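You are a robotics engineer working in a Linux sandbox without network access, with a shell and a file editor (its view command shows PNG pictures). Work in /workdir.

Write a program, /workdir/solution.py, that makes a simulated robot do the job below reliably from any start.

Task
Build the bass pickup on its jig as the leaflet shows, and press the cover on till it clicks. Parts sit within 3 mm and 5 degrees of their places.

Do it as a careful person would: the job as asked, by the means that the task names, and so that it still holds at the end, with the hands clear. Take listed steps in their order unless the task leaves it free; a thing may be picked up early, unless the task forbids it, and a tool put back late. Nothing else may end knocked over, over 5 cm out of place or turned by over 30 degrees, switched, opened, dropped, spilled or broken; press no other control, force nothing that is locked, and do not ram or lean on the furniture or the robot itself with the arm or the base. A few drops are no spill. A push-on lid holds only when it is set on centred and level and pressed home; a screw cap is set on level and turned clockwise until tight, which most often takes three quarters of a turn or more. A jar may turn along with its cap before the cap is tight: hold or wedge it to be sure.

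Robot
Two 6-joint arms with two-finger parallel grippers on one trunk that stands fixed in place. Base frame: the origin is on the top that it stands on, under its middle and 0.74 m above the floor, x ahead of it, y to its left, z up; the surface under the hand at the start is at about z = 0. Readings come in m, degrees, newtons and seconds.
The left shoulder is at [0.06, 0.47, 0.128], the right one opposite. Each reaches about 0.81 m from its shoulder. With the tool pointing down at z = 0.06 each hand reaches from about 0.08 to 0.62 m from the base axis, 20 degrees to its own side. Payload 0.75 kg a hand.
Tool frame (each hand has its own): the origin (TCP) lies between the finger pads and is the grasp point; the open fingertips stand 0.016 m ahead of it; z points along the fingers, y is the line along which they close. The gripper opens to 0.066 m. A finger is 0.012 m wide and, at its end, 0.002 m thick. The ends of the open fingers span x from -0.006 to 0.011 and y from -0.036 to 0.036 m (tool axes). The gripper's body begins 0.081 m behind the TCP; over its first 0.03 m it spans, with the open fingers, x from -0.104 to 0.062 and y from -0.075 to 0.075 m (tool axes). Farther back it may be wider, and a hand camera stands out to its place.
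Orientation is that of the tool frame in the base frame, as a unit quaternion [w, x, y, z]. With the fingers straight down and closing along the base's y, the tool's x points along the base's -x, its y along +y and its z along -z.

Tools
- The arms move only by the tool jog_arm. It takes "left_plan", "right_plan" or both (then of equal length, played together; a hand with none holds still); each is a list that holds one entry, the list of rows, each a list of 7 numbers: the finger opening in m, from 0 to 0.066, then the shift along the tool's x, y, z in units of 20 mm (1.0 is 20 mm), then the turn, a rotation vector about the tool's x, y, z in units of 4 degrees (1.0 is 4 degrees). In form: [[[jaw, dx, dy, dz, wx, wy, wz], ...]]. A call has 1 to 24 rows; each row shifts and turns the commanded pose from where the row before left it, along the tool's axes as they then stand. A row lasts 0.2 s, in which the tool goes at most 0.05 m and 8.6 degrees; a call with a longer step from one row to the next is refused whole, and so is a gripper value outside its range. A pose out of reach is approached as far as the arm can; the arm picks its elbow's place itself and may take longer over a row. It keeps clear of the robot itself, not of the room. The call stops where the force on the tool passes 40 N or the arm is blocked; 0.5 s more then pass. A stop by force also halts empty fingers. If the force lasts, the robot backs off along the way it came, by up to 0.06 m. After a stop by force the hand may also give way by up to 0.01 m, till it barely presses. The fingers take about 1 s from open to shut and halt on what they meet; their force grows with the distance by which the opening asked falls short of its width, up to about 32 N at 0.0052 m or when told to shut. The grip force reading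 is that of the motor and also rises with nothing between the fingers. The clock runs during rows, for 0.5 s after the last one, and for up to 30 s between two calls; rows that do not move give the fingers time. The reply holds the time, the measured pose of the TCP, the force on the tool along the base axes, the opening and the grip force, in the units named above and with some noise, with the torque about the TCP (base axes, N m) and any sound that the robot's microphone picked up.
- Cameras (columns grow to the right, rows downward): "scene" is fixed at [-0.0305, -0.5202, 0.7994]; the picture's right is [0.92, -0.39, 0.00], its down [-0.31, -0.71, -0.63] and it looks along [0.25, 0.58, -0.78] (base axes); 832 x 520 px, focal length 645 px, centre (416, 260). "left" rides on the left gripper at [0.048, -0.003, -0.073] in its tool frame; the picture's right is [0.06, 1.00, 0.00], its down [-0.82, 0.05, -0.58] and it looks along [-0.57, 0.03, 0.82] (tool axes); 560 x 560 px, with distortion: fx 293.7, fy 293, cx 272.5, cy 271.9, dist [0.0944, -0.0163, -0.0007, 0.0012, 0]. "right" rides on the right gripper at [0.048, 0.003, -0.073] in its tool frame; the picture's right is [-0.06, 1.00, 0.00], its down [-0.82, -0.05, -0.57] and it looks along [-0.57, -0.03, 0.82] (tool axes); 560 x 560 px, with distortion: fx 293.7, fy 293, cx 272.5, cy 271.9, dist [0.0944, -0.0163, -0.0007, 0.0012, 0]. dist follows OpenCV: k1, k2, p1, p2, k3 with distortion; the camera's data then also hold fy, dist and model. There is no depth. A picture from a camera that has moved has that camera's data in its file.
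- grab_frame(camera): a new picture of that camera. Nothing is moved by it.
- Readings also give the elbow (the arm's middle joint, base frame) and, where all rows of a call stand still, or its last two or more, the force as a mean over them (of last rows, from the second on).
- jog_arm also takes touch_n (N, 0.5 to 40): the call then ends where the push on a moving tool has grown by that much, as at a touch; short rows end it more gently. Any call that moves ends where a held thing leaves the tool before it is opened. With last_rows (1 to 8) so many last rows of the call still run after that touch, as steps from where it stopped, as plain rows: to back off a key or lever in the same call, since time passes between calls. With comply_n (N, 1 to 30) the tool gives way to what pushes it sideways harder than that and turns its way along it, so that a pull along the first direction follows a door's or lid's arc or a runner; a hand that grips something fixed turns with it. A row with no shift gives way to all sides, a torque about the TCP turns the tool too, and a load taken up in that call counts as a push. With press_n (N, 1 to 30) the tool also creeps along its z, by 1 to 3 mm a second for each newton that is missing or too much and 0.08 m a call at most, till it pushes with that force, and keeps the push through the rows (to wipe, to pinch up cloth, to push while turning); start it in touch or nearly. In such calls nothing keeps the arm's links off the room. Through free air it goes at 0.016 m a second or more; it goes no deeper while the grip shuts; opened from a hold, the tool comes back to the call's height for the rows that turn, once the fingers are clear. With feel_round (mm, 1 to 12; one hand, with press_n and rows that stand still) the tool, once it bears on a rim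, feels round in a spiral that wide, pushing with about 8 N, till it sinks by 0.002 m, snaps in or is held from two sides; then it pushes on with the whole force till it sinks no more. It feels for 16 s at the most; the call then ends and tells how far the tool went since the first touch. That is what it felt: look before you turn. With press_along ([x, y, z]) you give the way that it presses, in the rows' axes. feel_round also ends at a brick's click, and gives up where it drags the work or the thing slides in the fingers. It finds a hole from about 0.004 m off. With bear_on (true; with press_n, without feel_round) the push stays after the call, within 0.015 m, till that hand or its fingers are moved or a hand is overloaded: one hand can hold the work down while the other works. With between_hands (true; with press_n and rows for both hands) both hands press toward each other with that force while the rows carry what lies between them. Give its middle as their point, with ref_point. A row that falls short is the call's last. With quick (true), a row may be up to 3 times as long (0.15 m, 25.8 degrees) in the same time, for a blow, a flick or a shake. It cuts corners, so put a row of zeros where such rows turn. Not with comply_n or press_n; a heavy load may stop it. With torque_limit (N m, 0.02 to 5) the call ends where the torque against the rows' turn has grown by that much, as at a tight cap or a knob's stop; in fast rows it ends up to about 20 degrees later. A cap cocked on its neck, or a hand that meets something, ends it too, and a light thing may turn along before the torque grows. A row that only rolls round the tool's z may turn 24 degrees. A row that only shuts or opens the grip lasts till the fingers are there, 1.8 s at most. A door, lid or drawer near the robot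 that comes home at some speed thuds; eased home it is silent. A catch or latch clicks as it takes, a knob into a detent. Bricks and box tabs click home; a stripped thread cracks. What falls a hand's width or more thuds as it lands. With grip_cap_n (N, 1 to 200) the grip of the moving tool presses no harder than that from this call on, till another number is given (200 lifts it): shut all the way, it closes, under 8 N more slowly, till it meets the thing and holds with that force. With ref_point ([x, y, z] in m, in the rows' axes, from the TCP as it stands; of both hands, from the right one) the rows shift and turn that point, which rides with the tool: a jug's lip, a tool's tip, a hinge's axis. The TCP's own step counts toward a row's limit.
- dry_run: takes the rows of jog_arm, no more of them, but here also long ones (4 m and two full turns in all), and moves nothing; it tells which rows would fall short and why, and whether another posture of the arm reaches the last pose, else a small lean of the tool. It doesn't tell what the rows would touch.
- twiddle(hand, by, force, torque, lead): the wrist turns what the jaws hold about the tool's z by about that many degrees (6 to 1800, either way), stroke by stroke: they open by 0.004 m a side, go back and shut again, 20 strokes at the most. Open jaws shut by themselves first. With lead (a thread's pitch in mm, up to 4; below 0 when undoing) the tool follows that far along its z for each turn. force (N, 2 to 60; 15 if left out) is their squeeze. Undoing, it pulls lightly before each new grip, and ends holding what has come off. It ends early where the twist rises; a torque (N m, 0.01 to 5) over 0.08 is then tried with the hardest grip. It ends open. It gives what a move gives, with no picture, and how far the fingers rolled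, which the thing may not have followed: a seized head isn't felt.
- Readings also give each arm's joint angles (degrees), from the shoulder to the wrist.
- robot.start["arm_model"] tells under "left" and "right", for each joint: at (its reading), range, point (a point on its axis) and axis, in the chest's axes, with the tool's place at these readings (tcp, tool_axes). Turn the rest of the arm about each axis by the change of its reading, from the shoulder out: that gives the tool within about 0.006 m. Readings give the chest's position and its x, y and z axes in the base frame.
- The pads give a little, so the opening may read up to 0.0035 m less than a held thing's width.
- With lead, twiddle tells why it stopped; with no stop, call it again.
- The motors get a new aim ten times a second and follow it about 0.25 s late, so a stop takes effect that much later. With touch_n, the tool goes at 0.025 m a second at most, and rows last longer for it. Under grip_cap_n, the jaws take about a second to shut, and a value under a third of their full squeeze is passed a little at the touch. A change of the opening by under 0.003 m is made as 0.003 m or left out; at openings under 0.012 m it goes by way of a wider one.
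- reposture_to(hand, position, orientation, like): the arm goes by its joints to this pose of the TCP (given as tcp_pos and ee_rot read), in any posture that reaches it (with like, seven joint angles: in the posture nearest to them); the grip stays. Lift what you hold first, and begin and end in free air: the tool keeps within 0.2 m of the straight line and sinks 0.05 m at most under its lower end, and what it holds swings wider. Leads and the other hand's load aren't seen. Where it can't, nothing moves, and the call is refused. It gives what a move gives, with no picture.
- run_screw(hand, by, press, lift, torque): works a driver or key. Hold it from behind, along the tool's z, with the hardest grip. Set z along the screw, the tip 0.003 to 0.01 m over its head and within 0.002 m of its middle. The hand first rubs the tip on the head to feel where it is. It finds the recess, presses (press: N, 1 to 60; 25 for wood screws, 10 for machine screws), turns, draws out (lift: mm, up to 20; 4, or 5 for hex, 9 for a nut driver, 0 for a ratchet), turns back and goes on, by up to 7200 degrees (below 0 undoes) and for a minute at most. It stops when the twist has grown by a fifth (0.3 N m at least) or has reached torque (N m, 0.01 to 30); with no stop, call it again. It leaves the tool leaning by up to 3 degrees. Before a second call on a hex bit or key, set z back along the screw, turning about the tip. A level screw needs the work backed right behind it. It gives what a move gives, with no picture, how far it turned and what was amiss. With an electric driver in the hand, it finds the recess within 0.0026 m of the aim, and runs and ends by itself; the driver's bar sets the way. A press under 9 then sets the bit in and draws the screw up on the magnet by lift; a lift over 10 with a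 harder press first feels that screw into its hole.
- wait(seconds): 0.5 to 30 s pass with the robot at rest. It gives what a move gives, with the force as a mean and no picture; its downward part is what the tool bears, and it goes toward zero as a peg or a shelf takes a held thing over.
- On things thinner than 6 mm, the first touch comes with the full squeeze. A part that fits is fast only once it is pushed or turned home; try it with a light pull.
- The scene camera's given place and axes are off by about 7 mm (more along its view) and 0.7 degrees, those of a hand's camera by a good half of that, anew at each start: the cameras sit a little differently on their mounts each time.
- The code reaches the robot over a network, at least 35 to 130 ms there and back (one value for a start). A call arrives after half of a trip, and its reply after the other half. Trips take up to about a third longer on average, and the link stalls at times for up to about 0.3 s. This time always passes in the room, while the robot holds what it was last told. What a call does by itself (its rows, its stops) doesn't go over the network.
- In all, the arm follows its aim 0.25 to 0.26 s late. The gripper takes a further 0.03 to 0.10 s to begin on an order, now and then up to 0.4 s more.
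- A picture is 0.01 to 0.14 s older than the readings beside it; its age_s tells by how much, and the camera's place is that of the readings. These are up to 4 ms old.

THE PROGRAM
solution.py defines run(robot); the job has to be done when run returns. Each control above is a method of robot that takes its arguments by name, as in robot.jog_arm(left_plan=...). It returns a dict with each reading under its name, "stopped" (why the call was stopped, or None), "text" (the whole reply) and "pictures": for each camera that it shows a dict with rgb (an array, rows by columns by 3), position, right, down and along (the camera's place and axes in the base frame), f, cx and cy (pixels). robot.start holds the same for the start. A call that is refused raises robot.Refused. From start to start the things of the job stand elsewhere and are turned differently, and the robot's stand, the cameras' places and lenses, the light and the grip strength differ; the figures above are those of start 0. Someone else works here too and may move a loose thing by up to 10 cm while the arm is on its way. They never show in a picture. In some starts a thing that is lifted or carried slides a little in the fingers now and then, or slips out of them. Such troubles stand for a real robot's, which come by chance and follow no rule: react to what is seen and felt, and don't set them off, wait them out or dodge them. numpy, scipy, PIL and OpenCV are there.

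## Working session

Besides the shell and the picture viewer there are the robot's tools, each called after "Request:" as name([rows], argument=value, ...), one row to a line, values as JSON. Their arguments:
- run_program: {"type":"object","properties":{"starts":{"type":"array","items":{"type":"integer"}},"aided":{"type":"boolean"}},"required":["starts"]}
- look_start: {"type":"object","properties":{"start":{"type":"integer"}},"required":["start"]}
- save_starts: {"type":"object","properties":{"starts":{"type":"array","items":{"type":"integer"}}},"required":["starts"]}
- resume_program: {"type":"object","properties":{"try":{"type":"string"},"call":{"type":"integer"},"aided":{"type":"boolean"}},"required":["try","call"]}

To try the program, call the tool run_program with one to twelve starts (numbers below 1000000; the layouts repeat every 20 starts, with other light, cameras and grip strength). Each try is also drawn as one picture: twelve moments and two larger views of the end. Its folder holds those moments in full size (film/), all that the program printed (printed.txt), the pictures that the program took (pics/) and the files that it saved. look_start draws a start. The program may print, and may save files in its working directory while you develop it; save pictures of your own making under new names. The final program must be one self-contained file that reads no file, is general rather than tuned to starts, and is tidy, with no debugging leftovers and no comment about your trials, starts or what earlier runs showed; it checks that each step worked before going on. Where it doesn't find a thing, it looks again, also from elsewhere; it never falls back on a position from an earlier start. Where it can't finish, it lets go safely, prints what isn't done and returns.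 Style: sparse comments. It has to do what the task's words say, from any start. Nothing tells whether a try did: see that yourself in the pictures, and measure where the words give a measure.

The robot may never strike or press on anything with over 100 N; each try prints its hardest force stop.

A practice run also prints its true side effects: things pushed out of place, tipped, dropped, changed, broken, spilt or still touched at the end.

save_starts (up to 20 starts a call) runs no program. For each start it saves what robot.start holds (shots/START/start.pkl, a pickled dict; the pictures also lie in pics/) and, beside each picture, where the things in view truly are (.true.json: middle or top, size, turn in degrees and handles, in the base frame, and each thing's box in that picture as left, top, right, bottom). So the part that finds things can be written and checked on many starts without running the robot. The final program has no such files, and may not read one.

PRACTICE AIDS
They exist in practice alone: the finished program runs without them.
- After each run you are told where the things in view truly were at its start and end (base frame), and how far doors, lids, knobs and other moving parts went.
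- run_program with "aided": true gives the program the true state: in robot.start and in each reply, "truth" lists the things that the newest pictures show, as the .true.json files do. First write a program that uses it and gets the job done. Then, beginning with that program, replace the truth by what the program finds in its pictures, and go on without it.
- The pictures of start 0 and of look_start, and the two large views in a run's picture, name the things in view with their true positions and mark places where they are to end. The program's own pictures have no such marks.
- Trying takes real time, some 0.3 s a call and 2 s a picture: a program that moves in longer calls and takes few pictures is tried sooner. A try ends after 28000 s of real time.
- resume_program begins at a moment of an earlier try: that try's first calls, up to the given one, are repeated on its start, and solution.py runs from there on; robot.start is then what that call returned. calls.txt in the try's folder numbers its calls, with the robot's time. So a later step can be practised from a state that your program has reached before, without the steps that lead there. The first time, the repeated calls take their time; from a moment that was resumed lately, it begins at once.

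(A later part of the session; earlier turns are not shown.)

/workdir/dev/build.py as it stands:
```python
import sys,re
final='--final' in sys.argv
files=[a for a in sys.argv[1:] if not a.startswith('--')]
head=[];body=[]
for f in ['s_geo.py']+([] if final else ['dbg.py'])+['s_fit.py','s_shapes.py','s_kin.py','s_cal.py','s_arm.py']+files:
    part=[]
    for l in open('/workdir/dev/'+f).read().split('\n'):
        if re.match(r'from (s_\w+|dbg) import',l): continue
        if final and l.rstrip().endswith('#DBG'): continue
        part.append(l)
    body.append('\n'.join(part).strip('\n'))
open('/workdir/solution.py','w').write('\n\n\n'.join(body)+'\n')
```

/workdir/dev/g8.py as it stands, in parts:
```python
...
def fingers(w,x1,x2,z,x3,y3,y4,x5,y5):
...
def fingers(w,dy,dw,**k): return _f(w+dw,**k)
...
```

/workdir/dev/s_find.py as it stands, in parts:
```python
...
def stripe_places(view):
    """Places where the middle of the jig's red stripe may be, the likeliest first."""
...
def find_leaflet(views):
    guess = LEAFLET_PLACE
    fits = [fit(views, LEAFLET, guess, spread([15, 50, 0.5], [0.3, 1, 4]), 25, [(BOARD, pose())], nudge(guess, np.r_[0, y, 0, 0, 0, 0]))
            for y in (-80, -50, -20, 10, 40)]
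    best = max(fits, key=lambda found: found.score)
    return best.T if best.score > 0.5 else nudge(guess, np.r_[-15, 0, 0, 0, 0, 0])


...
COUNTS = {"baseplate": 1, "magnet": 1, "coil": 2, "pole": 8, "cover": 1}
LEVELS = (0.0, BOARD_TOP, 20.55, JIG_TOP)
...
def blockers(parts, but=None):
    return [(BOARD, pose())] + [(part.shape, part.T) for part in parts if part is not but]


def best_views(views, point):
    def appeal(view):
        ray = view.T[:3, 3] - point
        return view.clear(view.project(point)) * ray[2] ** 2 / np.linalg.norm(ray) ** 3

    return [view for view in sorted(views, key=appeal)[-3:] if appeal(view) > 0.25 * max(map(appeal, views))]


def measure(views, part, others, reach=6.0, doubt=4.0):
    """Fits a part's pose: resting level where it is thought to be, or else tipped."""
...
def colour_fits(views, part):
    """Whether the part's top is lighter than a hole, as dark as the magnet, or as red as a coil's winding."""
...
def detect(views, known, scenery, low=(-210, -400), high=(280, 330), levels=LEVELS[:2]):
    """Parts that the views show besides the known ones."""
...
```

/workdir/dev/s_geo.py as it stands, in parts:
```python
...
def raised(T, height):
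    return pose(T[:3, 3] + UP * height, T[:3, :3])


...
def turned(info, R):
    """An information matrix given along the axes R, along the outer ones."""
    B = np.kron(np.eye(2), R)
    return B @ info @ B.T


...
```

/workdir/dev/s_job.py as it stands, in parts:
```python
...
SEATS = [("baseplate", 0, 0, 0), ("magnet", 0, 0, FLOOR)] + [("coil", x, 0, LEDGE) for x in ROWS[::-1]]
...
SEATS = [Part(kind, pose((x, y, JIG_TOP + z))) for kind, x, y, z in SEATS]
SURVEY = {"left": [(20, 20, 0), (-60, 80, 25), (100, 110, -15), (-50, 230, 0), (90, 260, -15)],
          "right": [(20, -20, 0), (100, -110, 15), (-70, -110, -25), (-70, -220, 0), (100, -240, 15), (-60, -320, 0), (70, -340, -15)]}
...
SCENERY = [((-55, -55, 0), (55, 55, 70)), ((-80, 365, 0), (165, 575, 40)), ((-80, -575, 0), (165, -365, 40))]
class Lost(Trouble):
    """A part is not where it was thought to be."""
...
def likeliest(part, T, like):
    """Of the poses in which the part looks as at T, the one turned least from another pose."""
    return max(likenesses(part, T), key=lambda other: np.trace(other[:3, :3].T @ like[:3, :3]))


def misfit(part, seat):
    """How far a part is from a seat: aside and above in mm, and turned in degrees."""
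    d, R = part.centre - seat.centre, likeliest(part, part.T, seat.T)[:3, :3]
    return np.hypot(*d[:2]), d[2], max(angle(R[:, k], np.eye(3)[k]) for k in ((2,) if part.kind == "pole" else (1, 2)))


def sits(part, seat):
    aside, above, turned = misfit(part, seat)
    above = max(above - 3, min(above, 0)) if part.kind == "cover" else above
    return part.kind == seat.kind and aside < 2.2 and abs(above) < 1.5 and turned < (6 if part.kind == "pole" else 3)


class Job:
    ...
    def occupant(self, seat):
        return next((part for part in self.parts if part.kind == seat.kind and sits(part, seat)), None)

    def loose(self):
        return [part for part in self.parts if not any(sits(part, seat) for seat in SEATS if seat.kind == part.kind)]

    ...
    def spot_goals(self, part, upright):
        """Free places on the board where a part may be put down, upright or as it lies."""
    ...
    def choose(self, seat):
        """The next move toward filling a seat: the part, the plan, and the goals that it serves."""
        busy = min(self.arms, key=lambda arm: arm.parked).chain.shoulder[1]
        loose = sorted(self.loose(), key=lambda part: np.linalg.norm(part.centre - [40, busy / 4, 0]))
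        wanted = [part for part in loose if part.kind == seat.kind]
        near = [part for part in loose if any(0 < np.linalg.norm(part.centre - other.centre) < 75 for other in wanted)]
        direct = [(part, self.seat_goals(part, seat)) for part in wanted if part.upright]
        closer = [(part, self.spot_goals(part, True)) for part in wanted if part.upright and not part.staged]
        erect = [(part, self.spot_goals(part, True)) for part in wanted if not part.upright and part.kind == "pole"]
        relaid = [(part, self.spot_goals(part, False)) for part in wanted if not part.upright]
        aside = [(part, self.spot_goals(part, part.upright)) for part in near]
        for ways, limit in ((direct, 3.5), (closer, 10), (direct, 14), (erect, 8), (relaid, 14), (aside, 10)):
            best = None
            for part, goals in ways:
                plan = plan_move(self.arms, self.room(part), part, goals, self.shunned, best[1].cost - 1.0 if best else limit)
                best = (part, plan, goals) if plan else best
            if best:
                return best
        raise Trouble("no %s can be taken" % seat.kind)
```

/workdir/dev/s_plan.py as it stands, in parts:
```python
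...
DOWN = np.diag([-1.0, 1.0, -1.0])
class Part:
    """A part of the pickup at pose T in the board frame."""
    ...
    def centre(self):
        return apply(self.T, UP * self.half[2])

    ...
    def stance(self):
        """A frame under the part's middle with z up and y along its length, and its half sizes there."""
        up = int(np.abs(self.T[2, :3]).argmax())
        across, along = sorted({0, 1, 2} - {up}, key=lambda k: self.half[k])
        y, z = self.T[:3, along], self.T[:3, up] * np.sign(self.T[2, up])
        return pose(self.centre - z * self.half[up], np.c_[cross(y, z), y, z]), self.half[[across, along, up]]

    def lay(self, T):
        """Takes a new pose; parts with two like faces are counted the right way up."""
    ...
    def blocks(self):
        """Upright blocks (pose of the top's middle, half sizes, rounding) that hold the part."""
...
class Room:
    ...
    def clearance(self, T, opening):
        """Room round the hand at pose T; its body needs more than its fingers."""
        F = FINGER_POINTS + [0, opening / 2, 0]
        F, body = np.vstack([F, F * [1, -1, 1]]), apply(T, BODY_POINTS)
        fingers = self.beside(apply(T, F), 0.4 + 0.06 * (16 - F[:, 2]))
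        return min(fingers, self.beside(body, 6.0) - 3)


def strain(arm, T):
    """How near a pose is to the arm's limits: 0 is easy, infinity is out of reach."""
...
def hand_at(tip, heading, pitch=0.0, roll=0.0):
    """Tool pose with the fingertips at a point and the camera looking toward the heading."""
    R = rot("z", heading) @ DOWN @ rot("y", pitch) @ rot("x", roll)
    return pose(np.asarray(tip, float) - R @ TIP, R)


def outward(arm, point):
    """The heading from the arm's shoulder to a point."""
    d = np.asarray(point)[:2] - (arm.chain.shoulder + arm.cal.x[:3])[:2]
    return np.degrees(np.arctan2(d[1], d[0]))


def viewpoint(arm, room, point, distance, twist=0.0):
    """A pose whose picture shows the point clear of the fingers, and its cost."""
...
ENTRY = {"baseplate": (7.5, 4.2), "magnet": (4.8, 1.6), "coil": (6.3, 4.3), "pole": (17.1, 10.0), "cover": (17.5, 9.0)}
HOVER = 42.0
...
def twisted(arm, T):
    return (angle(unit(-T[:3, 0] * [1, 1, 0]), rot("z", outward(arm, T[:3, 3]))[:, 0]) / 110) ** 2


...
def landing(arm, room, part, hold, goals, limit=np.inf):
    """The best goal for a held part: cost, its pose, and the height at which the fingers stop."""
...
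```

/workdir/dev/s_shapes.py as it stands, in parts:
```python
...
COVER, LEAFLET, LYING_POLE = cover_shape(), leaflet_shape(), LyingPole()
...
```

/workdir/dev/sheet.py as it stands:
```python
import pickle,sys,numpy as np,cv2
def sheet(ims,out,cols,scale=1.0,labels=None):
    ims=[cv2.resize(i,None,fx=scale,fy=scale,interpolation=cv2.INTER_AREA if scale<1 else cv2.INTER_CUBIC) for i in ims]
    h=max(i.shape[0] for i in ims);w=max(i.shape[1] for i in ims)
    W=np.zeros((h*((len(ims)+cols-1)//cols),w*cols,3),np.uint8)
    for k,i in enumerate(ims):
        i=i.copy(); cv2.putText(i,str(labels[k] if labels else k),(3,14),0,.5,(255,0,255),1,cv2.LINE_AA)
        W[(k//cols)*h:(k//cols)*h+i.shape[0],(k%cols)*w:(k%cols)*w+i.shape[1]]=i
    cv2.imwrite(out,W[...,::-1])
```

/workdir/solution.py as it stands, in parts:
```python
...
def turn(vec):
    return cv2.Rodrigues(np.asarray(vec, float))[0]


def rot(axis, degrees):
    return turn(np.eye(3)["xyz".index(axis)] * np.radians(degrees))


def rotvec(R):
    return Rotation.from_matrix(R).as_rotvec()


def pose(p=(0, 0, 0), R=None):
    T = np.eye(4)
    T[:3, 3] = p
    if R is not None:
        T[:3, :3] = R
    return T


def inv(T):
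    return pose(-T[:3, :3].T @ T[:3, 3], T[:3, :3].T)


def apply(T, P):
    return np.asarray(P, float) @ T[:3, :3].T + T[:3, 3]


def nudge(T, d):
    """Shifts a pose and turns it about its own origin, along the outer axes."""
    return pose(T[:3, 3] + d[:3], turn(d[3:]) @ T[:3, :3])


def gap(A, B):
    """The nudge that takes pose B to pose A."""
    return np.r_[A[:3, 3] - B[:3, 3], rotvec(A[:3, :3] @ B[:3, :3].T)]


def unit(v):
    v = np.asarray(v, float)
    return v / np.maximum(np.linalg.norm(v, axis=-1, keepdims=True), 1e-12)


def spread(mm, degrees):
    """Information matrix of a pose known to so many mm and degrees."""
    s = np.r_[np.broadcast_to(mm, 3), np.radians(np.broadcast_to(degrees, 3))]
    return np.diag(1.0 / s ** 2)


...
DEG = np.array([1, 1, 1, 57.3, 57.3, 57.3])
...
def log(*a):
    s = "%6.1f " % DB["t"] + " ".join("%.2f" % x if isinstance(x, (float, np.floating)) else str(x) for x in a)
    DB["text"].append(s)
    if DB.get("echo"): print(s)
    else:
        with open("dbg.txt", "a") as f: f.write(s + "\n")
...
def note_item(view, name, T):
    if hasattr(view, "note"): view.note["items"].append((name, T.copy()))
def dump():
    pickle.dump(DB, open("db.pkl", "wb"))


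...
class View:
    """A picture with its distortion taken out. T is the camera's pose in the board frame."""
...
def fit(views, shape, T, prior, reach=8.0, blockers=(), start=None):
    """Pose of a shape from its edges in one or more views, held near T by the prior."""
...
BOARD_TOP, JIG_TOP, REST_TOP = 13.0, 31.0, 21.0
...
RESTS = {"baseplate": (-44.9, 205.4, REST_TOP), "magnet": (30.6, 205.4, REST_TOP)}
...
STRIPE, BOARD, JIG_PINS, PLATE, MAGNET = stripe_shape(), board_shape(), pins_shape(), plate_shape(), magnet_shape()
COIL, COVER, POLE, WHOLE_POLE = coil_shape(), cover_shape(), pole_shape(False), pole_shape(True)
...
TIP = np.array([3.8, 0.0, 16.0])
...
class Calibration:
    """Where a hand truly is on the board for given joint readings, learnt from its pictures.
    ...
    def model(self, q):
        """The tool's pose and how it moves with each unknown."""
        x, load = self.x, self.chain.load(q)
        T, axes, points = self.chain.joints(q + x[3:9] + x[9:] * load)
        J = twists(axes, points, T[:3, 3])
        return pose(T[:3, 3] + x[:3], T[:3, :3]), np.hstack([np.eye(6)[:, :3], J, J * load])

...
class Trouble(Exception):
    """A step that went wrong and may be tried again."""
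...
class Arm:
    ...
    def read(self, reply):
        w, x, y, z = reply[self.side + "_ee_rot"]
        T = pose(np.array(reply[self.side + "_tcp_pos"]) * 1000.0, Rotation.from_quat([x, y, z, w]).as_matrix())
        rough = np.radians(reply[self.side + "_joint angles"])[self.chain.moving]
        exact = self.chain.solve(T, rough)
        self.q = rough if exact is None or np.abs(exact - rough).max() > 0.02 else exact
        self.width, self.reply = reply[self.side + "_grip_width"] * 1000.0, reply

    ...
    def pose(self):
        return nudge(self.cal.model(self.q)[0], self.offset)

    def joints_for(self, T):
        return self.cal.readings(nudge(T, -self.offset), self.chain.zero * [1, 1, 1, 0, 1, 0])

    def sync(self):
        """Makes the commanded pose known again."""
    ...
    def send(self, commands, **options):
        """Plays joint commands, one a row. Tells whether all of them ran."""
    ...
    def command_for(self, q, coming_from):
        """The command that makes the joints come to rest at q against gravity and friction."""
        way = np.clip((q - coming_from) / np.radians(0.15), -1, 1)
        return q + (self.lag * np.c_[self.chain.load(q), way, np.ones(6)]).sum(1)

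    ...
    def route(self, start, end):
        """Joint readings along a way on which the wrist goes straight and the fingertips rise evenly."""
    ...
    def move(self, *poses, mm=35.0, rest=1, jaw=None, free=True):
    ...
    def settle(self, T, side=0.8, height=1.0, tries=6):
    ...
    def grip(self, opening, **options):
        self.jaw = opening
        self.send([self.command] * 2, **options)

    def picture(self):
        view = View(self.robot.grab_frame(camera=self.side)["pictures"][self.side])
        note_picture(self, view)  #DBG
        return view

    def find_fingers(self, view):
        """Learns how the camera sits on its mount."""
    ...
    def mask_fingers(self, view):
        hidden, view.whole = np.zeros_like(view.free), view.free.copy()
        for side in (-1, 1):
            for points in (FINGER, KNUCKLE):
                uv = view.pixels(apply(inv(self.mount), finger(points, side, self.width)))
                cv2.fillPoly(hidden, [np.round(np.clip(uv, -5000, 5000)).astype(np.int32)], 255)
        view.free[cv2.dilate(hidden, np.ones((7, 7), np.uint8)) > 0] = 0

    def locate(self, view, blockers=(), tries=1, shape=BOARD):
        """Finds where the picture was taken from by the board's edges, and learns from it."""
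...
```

```bash
cd /workdir/dev; python - <<'E'
s=open('s_job.py').read()
s=s.replace("(direct, 3.5)","(direct, 4.0)")
s+='''
    # ---- getting about and looking

    def go(self, arm, T, jaw=None):
        """Takes a hand to a pose, over everything that stands about."""
        for other in self.arms:
            if other is not arm and not other.parked:
                self.park(other)
        room, start, path = self.room(), arm.pose, []
        hanging = [(3.8, y * arm.jaw / 2, 16) for y in (-1, 1)]
        if self.held:
            hanging += list(apply(self.hold, self.held.half * list(itertools.product((-1, 1), (-1.3, 1.3), (0, 2)))))
        if np.linalg.norm(gap(T, start) * [1, 1, 0, 60, 60, 60]) > 8 or not arm.synced:
            ends = [raised(P, max(0, room.top + 14 - apply(P, hanging)[:, 2].min())) for P in (start, T)]
            if not arm.synced:
                arm.move(ends[0], mm=12, free=False)
                arm.sync()
            for back, up in ((0, 0), (0, 35), (-35, 35), (0, 90), (-70, 70)):
                path = [nudge(P, np.r_[back, 0, up, 0, 0, 0]) for P in ends]
                if self.passable(arm, room, ends[0], *path, ends[1]):
                    break
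            path = [P for P, Q in zip([ends[0], *path, ends[1]], [start, ends[0], path[0], path[1]]) if np.linalg.norm(gap(P, Q)) > 2e-3]
            path = path[:-1] if path and np.allclose(path[-1], T) else path
        arm.parked = False
        arm.move(*path, T, mm=25 if self.held else 35)
        if jaw is not None and jaw != arm.jaw:
            arm.grip(jaw)

    def passable(self, arm, room, *poses):
        corners = [arm.joints_for(T) for T in poses]
        return all(q is not None for q in corners) and all(
            room.clearance(arm.cal.model(q)[0], arm.jaw) > 3 for a, b in zip(corners, corners[1:]) if (a != b).any() for q in arm.route(a, b)[:-1])

    def park(self, arm):
        at = arm.chain.shoulder * [1, 0.9, 0] + [260, 0, 230] + arm.cal.x[:3]
        self.go(arm, hand_at(at, outward(arm, at)))
        arm.parked = True

    def look(self, arm, tries=1):
        if self.held:
            self.held.T = arm.pose @ self.hold
        return arm.look(blockers(self.parts)[1:], tries)

    def find_jig(self, arm):
        side = np.sign(arm.chain.shoulder[1])
        for x, y, heading in ((205, 10, 90), (200, 70, 90), (260, 40, 110), (200, -40, 80), (260, 140, 50)):
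            arm.cal, arm.offset = Calibration(arm.chain, np.zeros(3)), np.zeros(6)
            arm.move(hand_at((x, y * side, 200), -heading * side))
            view = arm.picture()
            arm.find_fingers(view)
            arm.mask_fingers(view)
            view.T, arm.parked = arm.pose @ arm.mount, False
            for middle in stripe_places(view):
                arm.cal = Calibration(arm.chain, np.r_[-middle - [37.4, 0], 0])
                if arm.locate(view, shape=STRIPE) and arm.locate(view, tries=16):
                    return
        raise Trouble("the jig was not found")

    def survey(self, arm, targets):
        views = []
        for x, y, twist in targets:
            T = viewpoint(arm, self.room(), (x, y, BOARD_TOP), 150, twist)[1]
            if T is not None:
                self.go(arm, T, 66)
                views.append(self.look(arm, 4))
        return views

    def take_stock(self, views, levels, low=(-230, -420), high=(300, 350)):
        """Adds the parts that these views show to the list."""
        for kind, place in RESTS.items():
            if all(part.kind != kind for part in self.parts):
                part = Part(kind, pose(place))
                if self.confirm(views, part, 10.0):
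                    self.parts.append(part)
        trunk = pose(np.r_[self.arms[0].cal.x[:2], 0])
        scenery = [(self.leaflet, *LEAFLET.boxes[0])] + [(trunk, *box) for box in SCENERY]
        for part in sorted(detect(views, self.parts, scenery, low, high, levels), key=lambda part: -part.score):
            if part.score > 0.6 or sum(other.kind == part.kind for other in self.parts) < COUNTS[part.kind]:
                part.lay(part.T)
                self.parts.append(part)
        log("STOCK", [(p.kind, np.round(p.centre).astype(int).tolist(), "" if p.upright else "lying", round(float(p.score), 2)) for p in self.loose()])  #DBG

    def confirm(self, views, part, reach=6.0):
        """Measures a part where it is thought to be, and tells whether it is there."""
        found = measure(views, part, blockers(self.parts, part), reach)
        seen = Part(part.kind, found.T)
        log("  see", part.kind, found.score, found.count, gap(found.T, part.T) * DEG)  #DBG
        if found.score < 0.5 or not colour_fits(best_views(views, seen.centre), seen):
            return False
        part.lay(found.T)
        part.score = found.score
        return True

    def search(self, round_about=None):
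        """Looks for missing parts near a point, or everywhere from new places."""
        shift = np.random.default_rng(len(self.shunned) + self.troubles).uniform(-30, 30, 3)
        if round_about is None:
            views = [view for arm in sorted(self.arms, key=lambda arm: arm.parked) for view in self.survey(arm, SURVEY[arm.side] + shift)]
            self.parts = [part for part in self.parts if part not in self.loose() or self.confirm(views, part)]
            self.take_stock(views, LEVELS)
        else:
            x, y = round_about[:2]
            arm = min(self.arms, key=lambda arm: arm.parked + viewpoint(arm, self.room(), (x, y, BOARD_TOP), 150)[0])
            views = self.survey(arm, [(x + dx, y + dy, shift[2]) for dx, dy in ((0, 0), (50, 50), (-50, 50), (-50, -50), (50, -50))])
            self.take_stock(views, LEVELS, (x - 140, y - 140), (x + 140, y + 140))

    # ---- handling a part

    def take(self, part, plan):
        """Grips a part, unless a closer look shows that the plan no longer suits it."""
        arm, planned = plan.arm, part.T
        tool = part.T @ inv(plan.hold)
        over = max(T[2, 3] for T, _, _ in part.blocks()) + 5 - apply(tool, TIP)[2]
        for height in (HOVER, min(over, 20)):
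            self.go(arm, raised(part.T @ inv(plan.hold), height), 66 if height == HOVER else None)
            if not self.confirm([self.look(arm)], part, 12.0 if height == HOVER else 8.0):
                raise Lost(part)
            if np.linalg.norm(gap(part.T, planned) * [1, 1, 1, 45, 45, 45]) > 4:
                return False
            if height == HOVER:
                arm.grip(plan.opening)
        tool, shallow = part.T @ inv(plan.hold), over < 11
        self.shunned.append((arm.side, tool))
        arm.move(tool, mm=6)
        arm.settle(tool, 1.2, 0.6 if shallow else 1.0, 8)
        miss = apply(inv(arm.pose), apply(tool, TIP)) - TIP
        tilt = rotvec(arm.pose[:3, :3].T @ tool[:3, :3])[1]
        arm.grip(0)
        log("  grip", part.kind, arm.width, miss)  #DBG
        if not -3.8 < arm.width - 2 * part.stance()[1][0] < 2.5:
            raise Lost(part)
        self.held, self.hold = part, pose(TIP + miss * [1, 0, 1], turn([0, tilt, 0])) @ pose(-TIP) @ plan.hold
        arm.move(raised(tool, 8), mm=6, rest=0, free=False)
        return True

    def watch(self, arm):
        """Looks at the held part and measures how it sits in the fingers."""
        part, view = self.held, self.look(arm)
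        if arm.width < 2 * part.stance()[1][0] - 4.5:
            raise Trouble("the %s slipped out" % part.kind)
        bare, shape, tool = copy.copy(view), part.shape, arm.pose
        if part.kind == "pole":
            bare.free, shape = view.whole, WHOLE_POLE
        T = tool @ self.hold
        best = first = fit(bare, shape, T, turned(spread([0.8, 0.4, 0.8], [2, 2, 1]), tool[:3, :3]), 6)
        if first.score < 0.8:
            for x, z, pitch in ((0, 0, 0), (0, 4, 0), (0, -4, 0), (4, 0, 0), (-4, 0, 0), (0, 0, 10), (0, 0, -10), (0, 0, 22), (0, 0, -22)):
                start = tool @ pose(TIP + [x, 0, z], rot("y", pitch)) @ pose(-TIP) @ self.hold
                found = fit(bare, shape, start, turned(spread([4, 0.7, 4], [4, 10, 2]), tool[:3, :3]), 10)
                best = found if found.score > max(best.score, first.score + 0.08) else best
        log("  held", part.kind, first.score, best.score, best.count, gap(inv(tool) @ best.T, self.hold) * DEG)  #DBG
        note_item(view, shape, best.T)  #DBG
        if best.score > 0.45:
            self.hold, part.T = inv(tool) @ best.T, best.T
        return view

    def seat_shift(self, view, seat):
        """How the part that bears a seat stands off its own place."""
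        bearers = [other for other in SEATS[:SEATS.index(seat)] if other.kind == "baseplate" or other.kind == "coil" and seat.kind == "pole"]
        if not bearers:
            return pose()
        place = min(bearers, key=lambda other: abs(other.T[0, 3] - seat.T[0, 3]))
        bearer = self.occupant(place)
        found = fit(view, bearer.shape, bearer.T, spread([0.5, 0.5, 0.2], [0.15, 0.15, 0.4]), 4, blockers(self.parts, bearer))
        note_item(view, bearer.shape, found.T)  #DBG
        d = gap(likeliest(bearer, found.T if found.score > 0.5 else bearer.T, place.T), place.T)
        log("  bearer", found.score, found.count, d * DEG)  #DBG
        return nudge(place.T, d * [1, 1, 1, 0, 0, 1]) @ inv(place.T)

    def lower(self, arm, goal, stop, enough):
        """Lowers the held part toward its goal, and steers it to the middle where it catches."""
        tool, steer, caught = goal @ inv(self.hold), np.zeros(2), 0
        d = gap(arm.pose @ self.hold, goal)
        while d[2] > stop + 0.9 and caught < 4:
            before = d[2]
            arm.move(nudge(tool, np.r_[steer, max(before - 4.0, stop - 0.4 - 0.7 * caught), 0, 0, 0]), mm=2.5, rest=0, free=False)
            d = gap(arm.pose @ self.hold, goal)
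            log("  lower", d * DEG, steer, arm.reply[arm.side + "_force"])  #DBG
            if before - d[2] < 0.8:
                if d[2] < enough:
                    break
                caught += 1
                steer -= unit(d[:2]) * 1.2
        if steer.any() and d[2] < enough:
            arm.move(raised(tool, d[2]), mm=2.5, rest=0, free=False)
        return d[2] < enough

    def put(self, arm, goals, seat=None):
        """Sets the held part down on a seat or a free place and lets go. Returns where it should lie."""
        part, shift = self.held, pose()
        entry, highest = ENTRY[part.kind] if seat else (2.0, 0.5)
        goals = [(cost, T, top + 1.2) for cost, T, top in goals]
        goal = landing(arm, self.room(), part, self.hold, goals)[1]
        if goal is None:
            raise Trouble("the %s can't be set down as it is held" % part.kind)
        self.go(arm, raised(goal @ inv(self.hold), entry + 16))
        self.watch(arm)
        for attempt, aside in enumerate(((0, 0), (0, 0), (0.9, 0), (-0.9, 0), (0, 0.9), (0, -0.9))):
            _, goal, stop = landing(arm, self.room(), part, self.hold, [(cost + 2 * (T is not goal), T, top) for cost, T, top in goals])
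            if goal is None:
                raise Trouble("the %s can't be set down as it is held" % part.kind)
            self.go(arm, raised(shift @ goal @ inv(self.hold), entry + 4.5))
            view = self.watch(arm)
            shift = self.seat_shift(view, seat) if seat else shift
            aim = nudge(shift @ goal, np.r_[aside, 0, 0, 0, 0])
            feet = apply(self.hold, [(0, y * (part.half[1] - 4), 0) for y in (-1, 1)] if part.upright else [(0, 0, 0)])
            arm.settle(raised(aim @ inv(self.hold), entry + 2), 0.6 if seat else 2.0, 1.5, 6, feet)
            enough = min(max(stop + 1.5, highest), entry - 1.2) if seat else stop + 1.5
            if self.lower(arm, aim, stop, enough):
                self.watch(arm)
                d = gap(arm.pose @ self.hold, aim)
                log("  before release", d * DEG)  #DBG
                if d[2] < enough + 0.5 and (np.hypot(*d[:2]) < 2.5 or not seat):
                    break
        else:
            raise Trouble("the %s would not go in" % part.kind)
        arm.grip(2 * part.stance()[1][0] + 7)
        self.held = None
        part.lay(shift @ goal if seat else raised(part.T, -d[2]))

    def withdraw(self, arm):
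        tool = arm.pose
        arm.move(raised(tool, 12), raised(tool, HOVER - 4), mm=12, free=False)
        arm.grip(66)

    def inspect(self, arm, part):
        """Measures how far down a part has gone at its seat."""
        view, seated, others = self.look(arm), part.T, blockers(self.parts, part)
        prior = spread([0.5, 0.5, 4], [1.5, 1.5, 1] if part.kind == "pole" else [4, 4, 1])
        fits = [fit(view, part.shape, raised(seated, z), prior, 6, others) for z in np.arange(0, ENTRY[part.kind][0], 3.0)]
        found = max(fits, key=lambda found: found.score - 0.01 * abs(found.T[2, 3] - seated[2, 3]))
        log("  inspect", part.kind, found.score, found.count, gap(found.T, seated) * DEG)  #DBG
        note_item(view, part.shape, found.T)  #DBG
        if found.score < 0.55 or not colour_fits([view], Part(part.kind, found.T)):
            raise Lost(part)
        part.T, part.score = found.T, found.score

    def press(self, part, force, along=0.0):
        """Presses straight down on a part with shut fingers. Returns the arm and what was heard."""
        point, options = apply(part.T, (0, along, 2 * part.half[2])), []
        for arm, heading, pitch, roll in itertools.product(self.arms, (90, 270), (0, -8, 8, -16, 16), (0, -5, 5, -10, 10, -16, 16)):
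            T = hand_at(point, heading, pitch, roll)
            options.append((np.hypot(pitch, roll) / 5 + arm.parked + twisted(arm, T) + strain(arm, T), arm, T))
        _, arm, T = min(options, key=lambda option: option[0])
        if np.linalg.norm(gap(T, arm.pose)[3:]) > 0.3:
            self.go(arm, raised(T, HOVER), 66)
            self.look(arm)
        self.go(arm, raised(T, 14), 0)
        arm.settle(raised(T, 3), 1.0, 1.5)
        arm.send([arm.command] * 14, press_n=force, press_along=(-T[2, :3]).tolist())
        heard = arm.reply["text"]
        log("  press", gap(arm.pose, T) * DEG, arm.reply[arm.side + "_force"], heard)  #DBG
        arm.command, arm.synced = arm.command_for(arm.q, arm.q), False
        self.go(arm, raised(T, HOVER - 4), 66)
        return arm, heard

    def topple(self, arm, part, face):
        """Pushes a coil that stands on its edge over with one finger, so that this face comes up."""
        way, F = -face * unit(part.T[:3, 2] * [1, 1, 0]), part.stance()[0]
        tool = arm.pose
        arm.grip(66)
        arm.move(nudge(tool, np.r_[way * 40, 0, 0, 0]), mm=4, free=False)
        part.T = pose(F[:3, 3] + way * 17, F[:3, :3])
        self.withdraw(arm)

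    # ---- the steps

    def advance(self, seat):
        """Makes one move toward filling a seat."""
        if all(part.kind != seat.kind for part in self.loose()):
            self.search()
            raise Trouble("a %s was missing" % seat.kind)
        part, plan, goals = self.choose(seat)
        arm, final = plan.arm, sits(Part(part.kind, plan.goal), seat)
        log("PLAN", SEATS.index(seat), part.kind, part.centre, arm.side, plan.cost, "to", plan.goal[:3, 3], "hold", np.degrees(rotvec(plan.hold[:3, :3] @ DOWN)))  #DBG
        face = np.sign(part.T[:2, 2] @ (part.centre[:2] - [25, 0]))
        if not self.take(part, plan):
            return
        self.put(arm, goals, seat if final else None)
        part.staged = True
        if part.kind == "coil" and not part.upright:
            self.topple(arm, part, face)
        else:
            self.withdraw(arm)
        if final:
            self.inspect(arm, part)
            if not sits(part, seat) and misfit(part, seat)[0] < 2.5:
                self.inspect(self.press(part, 5)[0], part)
        if final and not sits(part, seat):
            raise Trouble("the %s does not sit right" % part.kind)
        if not final and not self.confirm([self.look(arm)], part, 16.0):
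            raise Lost(part)
        self.shunned.pop()

    def recover(self, trouble):
        """Frees the hands after a step that went wrong, and looks for what has gone astray."""
        arm, missing = min(self.arms, key=lambda arm: arm.parked), getattr(trouble, "part", None)
        if self.held and arm.width > 2 * self.held.stance()[1][0] - 4.5:
            self.put(arm, self.spot_goals(self.held, self.held.upright))
        elif self.held:
            missing, self.held.T, self.held = self.held, arm.pose @ self.hold, None
        elif arm.jaw == 0:
            arm.grip(min(arm.width + 12, 66))
        self.withdraw(arm)
        if missing:
            self.parts.remove(missing)
            self.search(missing.centre)

    def begin(self):
        for arm in self.arms:
            arm.find_fingers(View(self.robot.start["pictures"][arm.side]))
            arm.sync()
        views = []
        for idle, arm in (self.arms, self.arms[::-1]):
            at = idle.chain.shoulder * [1, 0.9, 0] + [260, 0, 230] + idle.cal.x[:3]
            idle.move(raised(idle.pose, 20), hand_at(at, outward(idle, at)))
            idle.parked = True
            self.find_jig(arm)
            self.arms[0].cal.x[:2] += (arm.cal.x[:2] - self.arms[0].cal.x[:2])
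            views += self.survey(arm, SURVEY[arm.side])
        self.leaflet = find_leaflet(views)
        self.take_stock(views, LEVELS[:2])

    def work(self):
        self.troubles = 0
        self.begin()
        trouble = None
        while self.troubles < 8:
            seat = next((seat for seat in SEATS if not self.occupant(seat)), None)
            if seat is None:
                break
            try:
                if trouble:
                    self.recover(trouble)
                    trouble = None
                    continue
                self.advance(seat)
            except Trouble as error:
                trouble, self.troubles = error, self.troubles + 1
                print(error)
                log("TROUBLE", error)  #DBG
        cover = self.occupant(SEATS[-1])
        if cover:
            for force, along in ((15, 0), (30, 0)):
                arm, heard = self.press(cover, force, along)
                self.inspect(arm, cover)
        for arm in self.arms:
            if not arm.parked:
                self.park(arm)


def run(robot):
    try:  #DBG
        Job(robot).work()
    finally:  #DBG
        dump()  #DBG
'''
open('s_job.py','w').write(s)
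E
python build.py s_plan.py s_find.py s_job.py; python -m pyflakes ../solution.py 2>&1 | head; python -c "import sys; sys.path.insert(0,'/workdir'); import solution"
```

```text
python3.13: No module named pyflakes
```

Request:
run_program(starts=[0])

```text
start 0: the program ran to its end; ended at 447 s after 366 calls; force stops 0; side effects: none; picture: runs/016_start0/film.png
truly, at the start (base frame, m): pickup baseplate middle [0.206, 0.21, 0.027], turned -90.0 degrees; bar magnet middle [0.281, 0.21, 0.023], turned -90.0 degrees; pickup coil middle [0.376, -0.058, 0.019], turned 179.0 degrees; pickup coil middle [0.378, 0.072, 0.019], turned 77.0 degrees; pole piece middle [0.122, -0.152, 0.01], turned -111.0 degrees; pole piece middle [0.163, -0.157, 0.023], turned 128.0 degrees; pole piece middle [0.268, 0.121, 0.023], turned -24.0 degrees; pole piece middle [0.151, -0.263, 0.01], turned 145.0 degrees; pole piece middle [0.141, 0.128, 0.01], turned -85.0 degrees; pole piece middle [0.137, -0.205, 0.01], turned -171.0 degrees; pole piece middle [0.277, -0.137, 0.023], turned 17.0 degrees; pole piece middle [0.144, -0.237, 0.01], turned 33.0 degrees; pickup cover middle [0.345, -0.233, 0.023], turned -2.0 degrees; pickup jig middle [0.251, 0.005, 0.026], turned -90.0 degrees; pickup work board middle [0.276, 0.005, 0.011], turned -90.0 degrees; bass pickup leaflet middle [0.537, 0.02, 0.133], turned -89.0 degrees
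truly, at the end (base frame, m): pickup baseplate middle [0.251, 0.005, 0.037], turned -90.0 degrees; bar magnet middle [0.25, 0.004, 0.035], turned -90.0 degrees; pickup coil middle [0.376, -0.058, 0.019], turned 179.0 degrees; pickup coil middle [0.378, 0.072, 0.019], turned 77.0 degrees; pole piece middle [0.122, -0.152, 0.01], turned -111.0 degrees; pole piece middle [0.163, -0.157, 0.023], turned 128.0 degrees; pole piece middle [0.268, 0.121, 0.023], turned -24.0 degrees; pole piece middle [0.151, -0.263, 0.01], turned 145.0 degrees; pole piece middle [0.141, 0.128, 0.01], turned -85.0 degrees; pole piece middle [0.137, -0.205, 0.01], turned -171.0 degrees; pole piece middle [0.277, -0.137, 0.023], turned 17.0 degrees; pole piece middle [0.144, -0.237, 0.01], turned 33.0 degrees; pickup cover middle [0.345, -0.233, 0.023], turned -2.0 degrees; flannel middle [0.365, 0.433, 0.02], its own corners [[0.36, 0.536, 0.001], [0.299, 0.426, 0.002], [0.37, 0.309, 0.014], [0.435, 0.53, 0.001]], 30% lying open; sanding block middle [0.626, -0.445, 0.015], turned -15.0 degrees; tall glass middle [0.615, -0.623, 0.075], turned -90.0 degrees
the magnet does not sit right
the magnet does not sit right
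the magnet does not sit right
the magnet does not sit right
the magnet does not sit right
the magnet does not sit right
the magnet does not sit right
the magnet is not where it should be
```

```bash
cd /workdir; cut -c1-220 runs/016_start0/dbg.txt | sed -n 1,130p
```

```text
   0.0 left fingers 0.98 [-4.64 -2.32  3.52  0.04 -0.08 -0.16]
   1.0 right fingers 0.97 [-0.47 -1.55  1.78 -0.05  0.06  0.5 ]
  10.7 right fingers 0.97 [-0.01  0.14 -0.01  0.04  0.01  0.07]
  10.7   look right v0 0.97 100 [-4.08  2.19  6.65 -0.49 -0.94 -4.75]
  10.7   look right v0 0.87 573 [ 3.13 -2.76 -1.67  0.8   0.85 -0.02]
  13.8   look right v1 0.85 495 [ 0.66  2.15 -1.02  0.08  0.1   0.11]
  15.8   look right v2 0.80 403 [-0.51 -0.66 -1.86 -0.21 -0.03  0.  ]
  18.1   look right v3 0.80 687 [-0.24 -0.94 -0.31  0.25 -0.18  0.21]
  20.0   look right v4 0.78 1024 [-0.17  0.35  0.35  0.   -0.12  0.  ]
  22.2   look right v5 0.78 336 [ 0.35 -0.84 -0.82 -0.18  0.    0.09]
  24.6   look right v6 0.67 628 [ 0.01 -0.83  0.18 -0.02 -0.04  0.06]
  27.6   look right v7 0.68 114 [ 0.21 -1.16 -0.64 -0.25  0.04 -0.04]
  33.9 left fingers 0.93 [ 0.03 -0.09  0.04 -0.03 -0.04 -0.04]
  33.9   look left v8 0.98 93 [-2.71  2.46  9.27 -0.89 -0.62 -2.09]
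  33.9   look left v8 0.84 703 [-3.02 -3.85 -9.55 -0.07 -1.09  0.06]
  37.1   look left v9 0.79 573 [ 0.95  1.96  0.77 -0.24  0.1   0.14]
  39.1   look left v10 0.78 549 [ 0.4   2.24 -1.   -0.22 -0.26  0.02]
  41.5   look left v11 0.70 386 [ 1.13  0.74  1.04  0.06 -0.05  0.1 ]
  44.3   look left v12 0.77 733 [ 0.83 -0.31 -0.14  0.03 -0.07  0.02]
  46.5   look left v13 0.79 180 [ 1.19 -0.08  0.86 -0.12 -0.2   0.04]
  46.5   see baseplate 0.78 506 [ 0.17 -0.32 -0.14  0.01  0.1   0.06]
  46.5   see magnet 0.88 280 [-0.31  0.45  0.51 -0.05  0.01  0.18]
  46.5 STOCK [('baseplate', [-45, 205, 24], '', 0.78), ('magnet', [30, 206, 24], '', 0.88), ('coil', [126, -63, 19], '', 0.94), ('coil', [128, 67, 19], '', 0.93), ('cover', [94, -238, 23], '', 0.89), ('pole', [-114, -211
  46.5 PLAN 0 baseplate [-44.72 205.07  24.31] left 0.12 to [ 0.  0. 31.] hold [ -0.   0. -90.]
  67.8   look left v14 0.89 705 [ 0.38  0.69 -0.14  0.15  0.13  0.1 ]
  67.8   see baseplate 0.86 351 [-0.06  0.57  0.3  -0.08 -0.04 -0.04]
  70.2   look left v15 0.88 594 [ 0.41  0.54 -0.07 -0.01  0.1   0.07]
  70.2   see baseplate 0.83 343 [-0.   -0.02  0.16 -0.01 -0.06 -0.01]
  71.8    settle [ 2.25 -1.21  0.31]
  72.8    settle [ 0.4  -0.02 -0.3 ]
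  74.4   grip baseplate 44.20 [-0.02  0.4   0.3 ]
  79.0   look left v16 0.93 388 [ 0.37  0.14 -0.59  0.06  0.04 -0.01]
  79.0   held baseplate 0.78 0.78 320 [ 0.21  0.11  0.07 -0.23 -0.15 -0.08]
  80.4   look left v17 0.91 393 [ 0.32  0.18 -0.62  0.13  0.05 -0.03]
  80.4   held baseplate 0.76 0.76 314 [-0.02 -0.03 -0.01  0.24  0.13 -0.02]
  80.4    settle [ 0.15 -0.4  -3.39  0.12 -0.4  -3.3 ]
  81.7    settle [-0.73 -0.81  0.3  -0.67 -0.81  0.39]
  82.7    settle [-0.41 -0.63 -0.84 -0.34 -0.63 -0.86]
  83.4    settle [-0.55  0.23 -1.16 -0.48  0.23 -0.96]
  84.8   lower [ 0.5  -0.12  6.45 -0.15 -0.04  0.03] [0. 0.] [1.5, -2.0, 1.1]
  85.8   lower [ 0.48 -0.56  2.35 -0.31 -0.04  0.02] [0. 0.] [0.1, -0.2, 1.0]
  86.5   lower [ 0.49 -0.08 -0.05 -0.07 -0.11  0.01] [0. 0.] [-0.6, 1.0, 1.4]
  86.5   look left v18 0.91 354 [ 0.25  0.23 -0.25  0.    0.06  0.09]
  86.5   held baseplate 0.76 0.76 312 [-0.01 -0.02  0.04  0.2  -0.02  0.06]
  86.5   before release [ 0.47 -0.08  0.13 -0.19  0.11  0.07]
  91.5   look left v19 0.91 539 [ 0.17  0.01 -0.21  0.09 -0.02  0.09]
  91.5   inspect baseplate 0.78 347 [0.49 0.05 0.72 0.05 0.19 0.14]
  91.5 PLAN 1 magnet [ 30.29 205.85  23.91] left 0.18 to [ 0.   0.  32.9] hold [ -0.   0. -90.]
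  95.0   look left v20 0.83 672 [ 0.53  0.28  0.24  0.02 -0.03  0.02]
  95.0   see magnet 0.80 104 [ 0.3   0.18  0.11 -0.07 -0.   -0.5 ]
  97.9   look left v21 0.89 184 [ 0.56  0.12 -0.06  0.04 -0.01  0.02]
  97.9   see magnet 0.80 104 [-0.2  -0.12  0.08  0.01 -0.01  0.08]
  99.3    settle [0.77 0.05 1.17]
 100.3    settle [ 0.97 -0.93  0.85]
 101.1    settle [ 0.19  0.22 -0.37]
 102.3   grip magnet 9.80 [0.23 0.19 0.37]
 107.9   look left v22 0.93 258 [ 0.4  -0.14 -0.26  0.06 -0.01  0.04]
 107.9   held magnet 0.96 0.96 72 [-0.01  0.03  0.49  0.14 -0.22 -0.02]
 109.0   look left v23 0.91 240 [ 0.12 -0.04 -0.34  0.02 -0.01 -0.03]
 109.0   held magnet 0.93 0.93 72 [ 0.02 -0.02  0.04 -0.05  0.08 -0.01]
 109.0   bearer 0.83 197 [ 0.44 -0.13  0.58  0.21  0.16  0.06]
 109.0    settle [ 2.16  0.05 -2.15  1.92  0.05 -2.34]
 110.0    settle [ 0.56  0.11 -0.96  0.58  0.11 -0.9 ]
 110.9   lower [-0.49 -0.1   4.02 -0.06 -0.08  0.  ] [0. 0.] [-0.4, -0.9, 2.0]
 111.9   lower [-0.53 -0.16 -0.4   0.03  0.01 -0.01] [0. 0.] [-1.4, 1.0, 3.3]
 111.9   look left v24 0.91 214 [ 0.32  0.2  -0.22  0.03  0.03  0.06]
 111.9   held magnet 0.84 0.84 72 [-0.08 -0.11 -0.92  0.1  -1.12 -0.03]
 111.9   before release [-0.45  0.    0.6  -1.08  0.15  0.11]
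 117.0   look left v25 0.91 547 [ 0.26 -0.14 -0.02  0.07 -0.01 -0.01]
 117.0   inspect magnet 0.93 104 [-0.3   0.15  1.99 -0.31 -1.34  0.18]
 120.0    settle [  1.09  -2.01 -10.62]
 121.0    settle [ 0.64 -0.79 -0.69]
 121.8    settle [ 0.14 -0.2   0.42]
 125.2   press [ 1.61 -4.75 -1.64 -0.89 -0.41  0.04] [0.3, -0.6, 4.8] time: 125.2
left_tcp_pos: [0.2551, 0.0033, 0.0553]
left_ee_rot: [-0.007, 0.691, 0.722, -0.008]
left_force: [0.3, -0.6, 4.8]
left_mean force: [-0.17, 0.76, 5.97]
left_wrist_torque: [0.0, -0.02, 0.02]
left_grip_width: 0.0
left_grip_force: 25.0
left_joint angles: [66.8, 34.6, 0.0, 72.1, 1.2, 73.7, -21.1]
left_elbow: [0.1459, 0.2679, 0.341]
right_tcp_pos: [0.3236, -0.4239, 0.2532]
right_ee_rot: [0.004, -0.13, 0.992, -0.007]
right_force: [0.3, -0.5, -0.6]
right_mean force: [0.24, 0.19, 0.02]
right_wrist_torque: [0.0, 0.03, -0.02]
right_grip_width: 0.066
right_grip_force: 0.0
right_joint angles: [10.6, -17.4, 0.0, 103.4, -0.9, 93.6, -4.5]
right_elbow: [0.0281, -0.4761, 0.4319]
left joints allow a turn about the tool's z of: [150.0, -190.0]
chest position: [-0.0001, -0.0, 0.1279]
chest axes: [[1.0, 0.0, 0.0], [0.0, 1.0, 0.0], [0.0, 0.0, 1.0]]
 130.6   look left v26 0.91 560 [ 0.12 -0.05  0.06  0.04  0.02  0.04]
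 130.6   inspect magnet 0.94 104 [-0.09  0.06  0.35 -0.37  0.06 -0.08]
 130.6 TROUBLE the magnet does not sit right
 133.7 PLAN 1 magnet [-0.01  0.11 38.21] left 0.09 to [ 0.   0.  32.9] hold [ -0.   0. -90.]
 135.3   look left v27 0.91 555 [-0.2   0.12  0.03  0.07 -0.03  0.01]
 135.3   see magnet 0.93 104 [-0.14  0.11  0.04  0.01 -0.    0.02]
 138.2   look left v28 0.90 261 [0.04 0.03 0.06 0.05 0.02 0.04]
 138.2   see magnet 0.91 104 [-0.01 -0.03 -0.37  0.2   0.01  0.06]
 139.6    settle [-1.81  0.19 -0.5 ]
 140.5    settle [-0.35 -0.02  0.11]
 141.8   grip magnet 9.80 [-0.02 -0.35 -0.12]
 143.9   look left v29 0.92 252 [ 0.32  0.07 -0.18  0.04 -0.02 -0.02]
 143.9   held magnet 0.94 0.94 71 [ 0.42 -0.08  1.76  0.7   0.71  0.03]
 145.1   look left v30 0.91 236 [ 0.21 -0.06 -0.32  0.03 -0.04  0.06]
 145.1   held magnet 0.96 0.96 71 [-0.01  0.02  0.24 -0.02  0.07 -0.  ]
 145.1   bearer 0.83 199 [0.16 0.54 0.59 0.18 0.15 0.36]
 145.1    settle [-0.    0.96 -1.48 -0.54  0.96 -1.79]
 146.0    settle [0.02 0.35 1.52 0.16 0.35 1.22]
 146.8    settle [-0.12  0.25  1.52  0.1   0.25  1.22]
 147.7    settle [ 0.17  0.15  1.42 -0.04  0.15  1.11]
 149.2   lower [-0.67  1.    1.15  0.12 -0.06  0.19] [0. 0.] [0.3, 0.9, -0.8]
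 150.4   lower [ 0.47 -1.83  1.06 -0.53 -0.23  0.18] [0. 0.] [-0.6, 1.1, 1.1]
 150.4   look left v31 0.91 214 [ 0.24  0.16 -0.19 -0.04 -0.02  0.07]
 150.4   held magnet 0.89 0.89 71 [-0.24  0.04  0.84  0.73 -1.3   0.08]
 150.4   before release [ 0.55 -1.89  0.32 -1.9   0.5   0.08]
 155.5   look left v32 0.91 544 [ 0.03  0.01 -0.13  0.06  0.01 -0.06]
 155.5   inspect magnet 0.91 104 [-0.13 -0.09  3.08 -0.81 -0.04  0.08]
 158.9    settle [ -0.54   0.87 -11.16]
 159.9    settle [-0.62  0.77 -0.95]
 163.2   press [ 0.49 -0.75 -2.96 -0.16  0.01 -0.07] [0.3, -0.6, 6.9] time: 163.2
left_tcp_pos: [0.2541, 0.0076, 0.0553]
left_ee_rot: [-0.014, 0.692, 0.722, -0.006]
left_force: [0.3, -0.6, 6.9]
left_mean force: [0.26, 0.24, 6.11]
left_wrist_torque: [0.09, 0.03, 0.0]
```

```bash
cd /workdir/dev; python rv.py 16 25 26 32 24 c=2 s=3 crop=170,390,130,330
```

```text
(no output)
```

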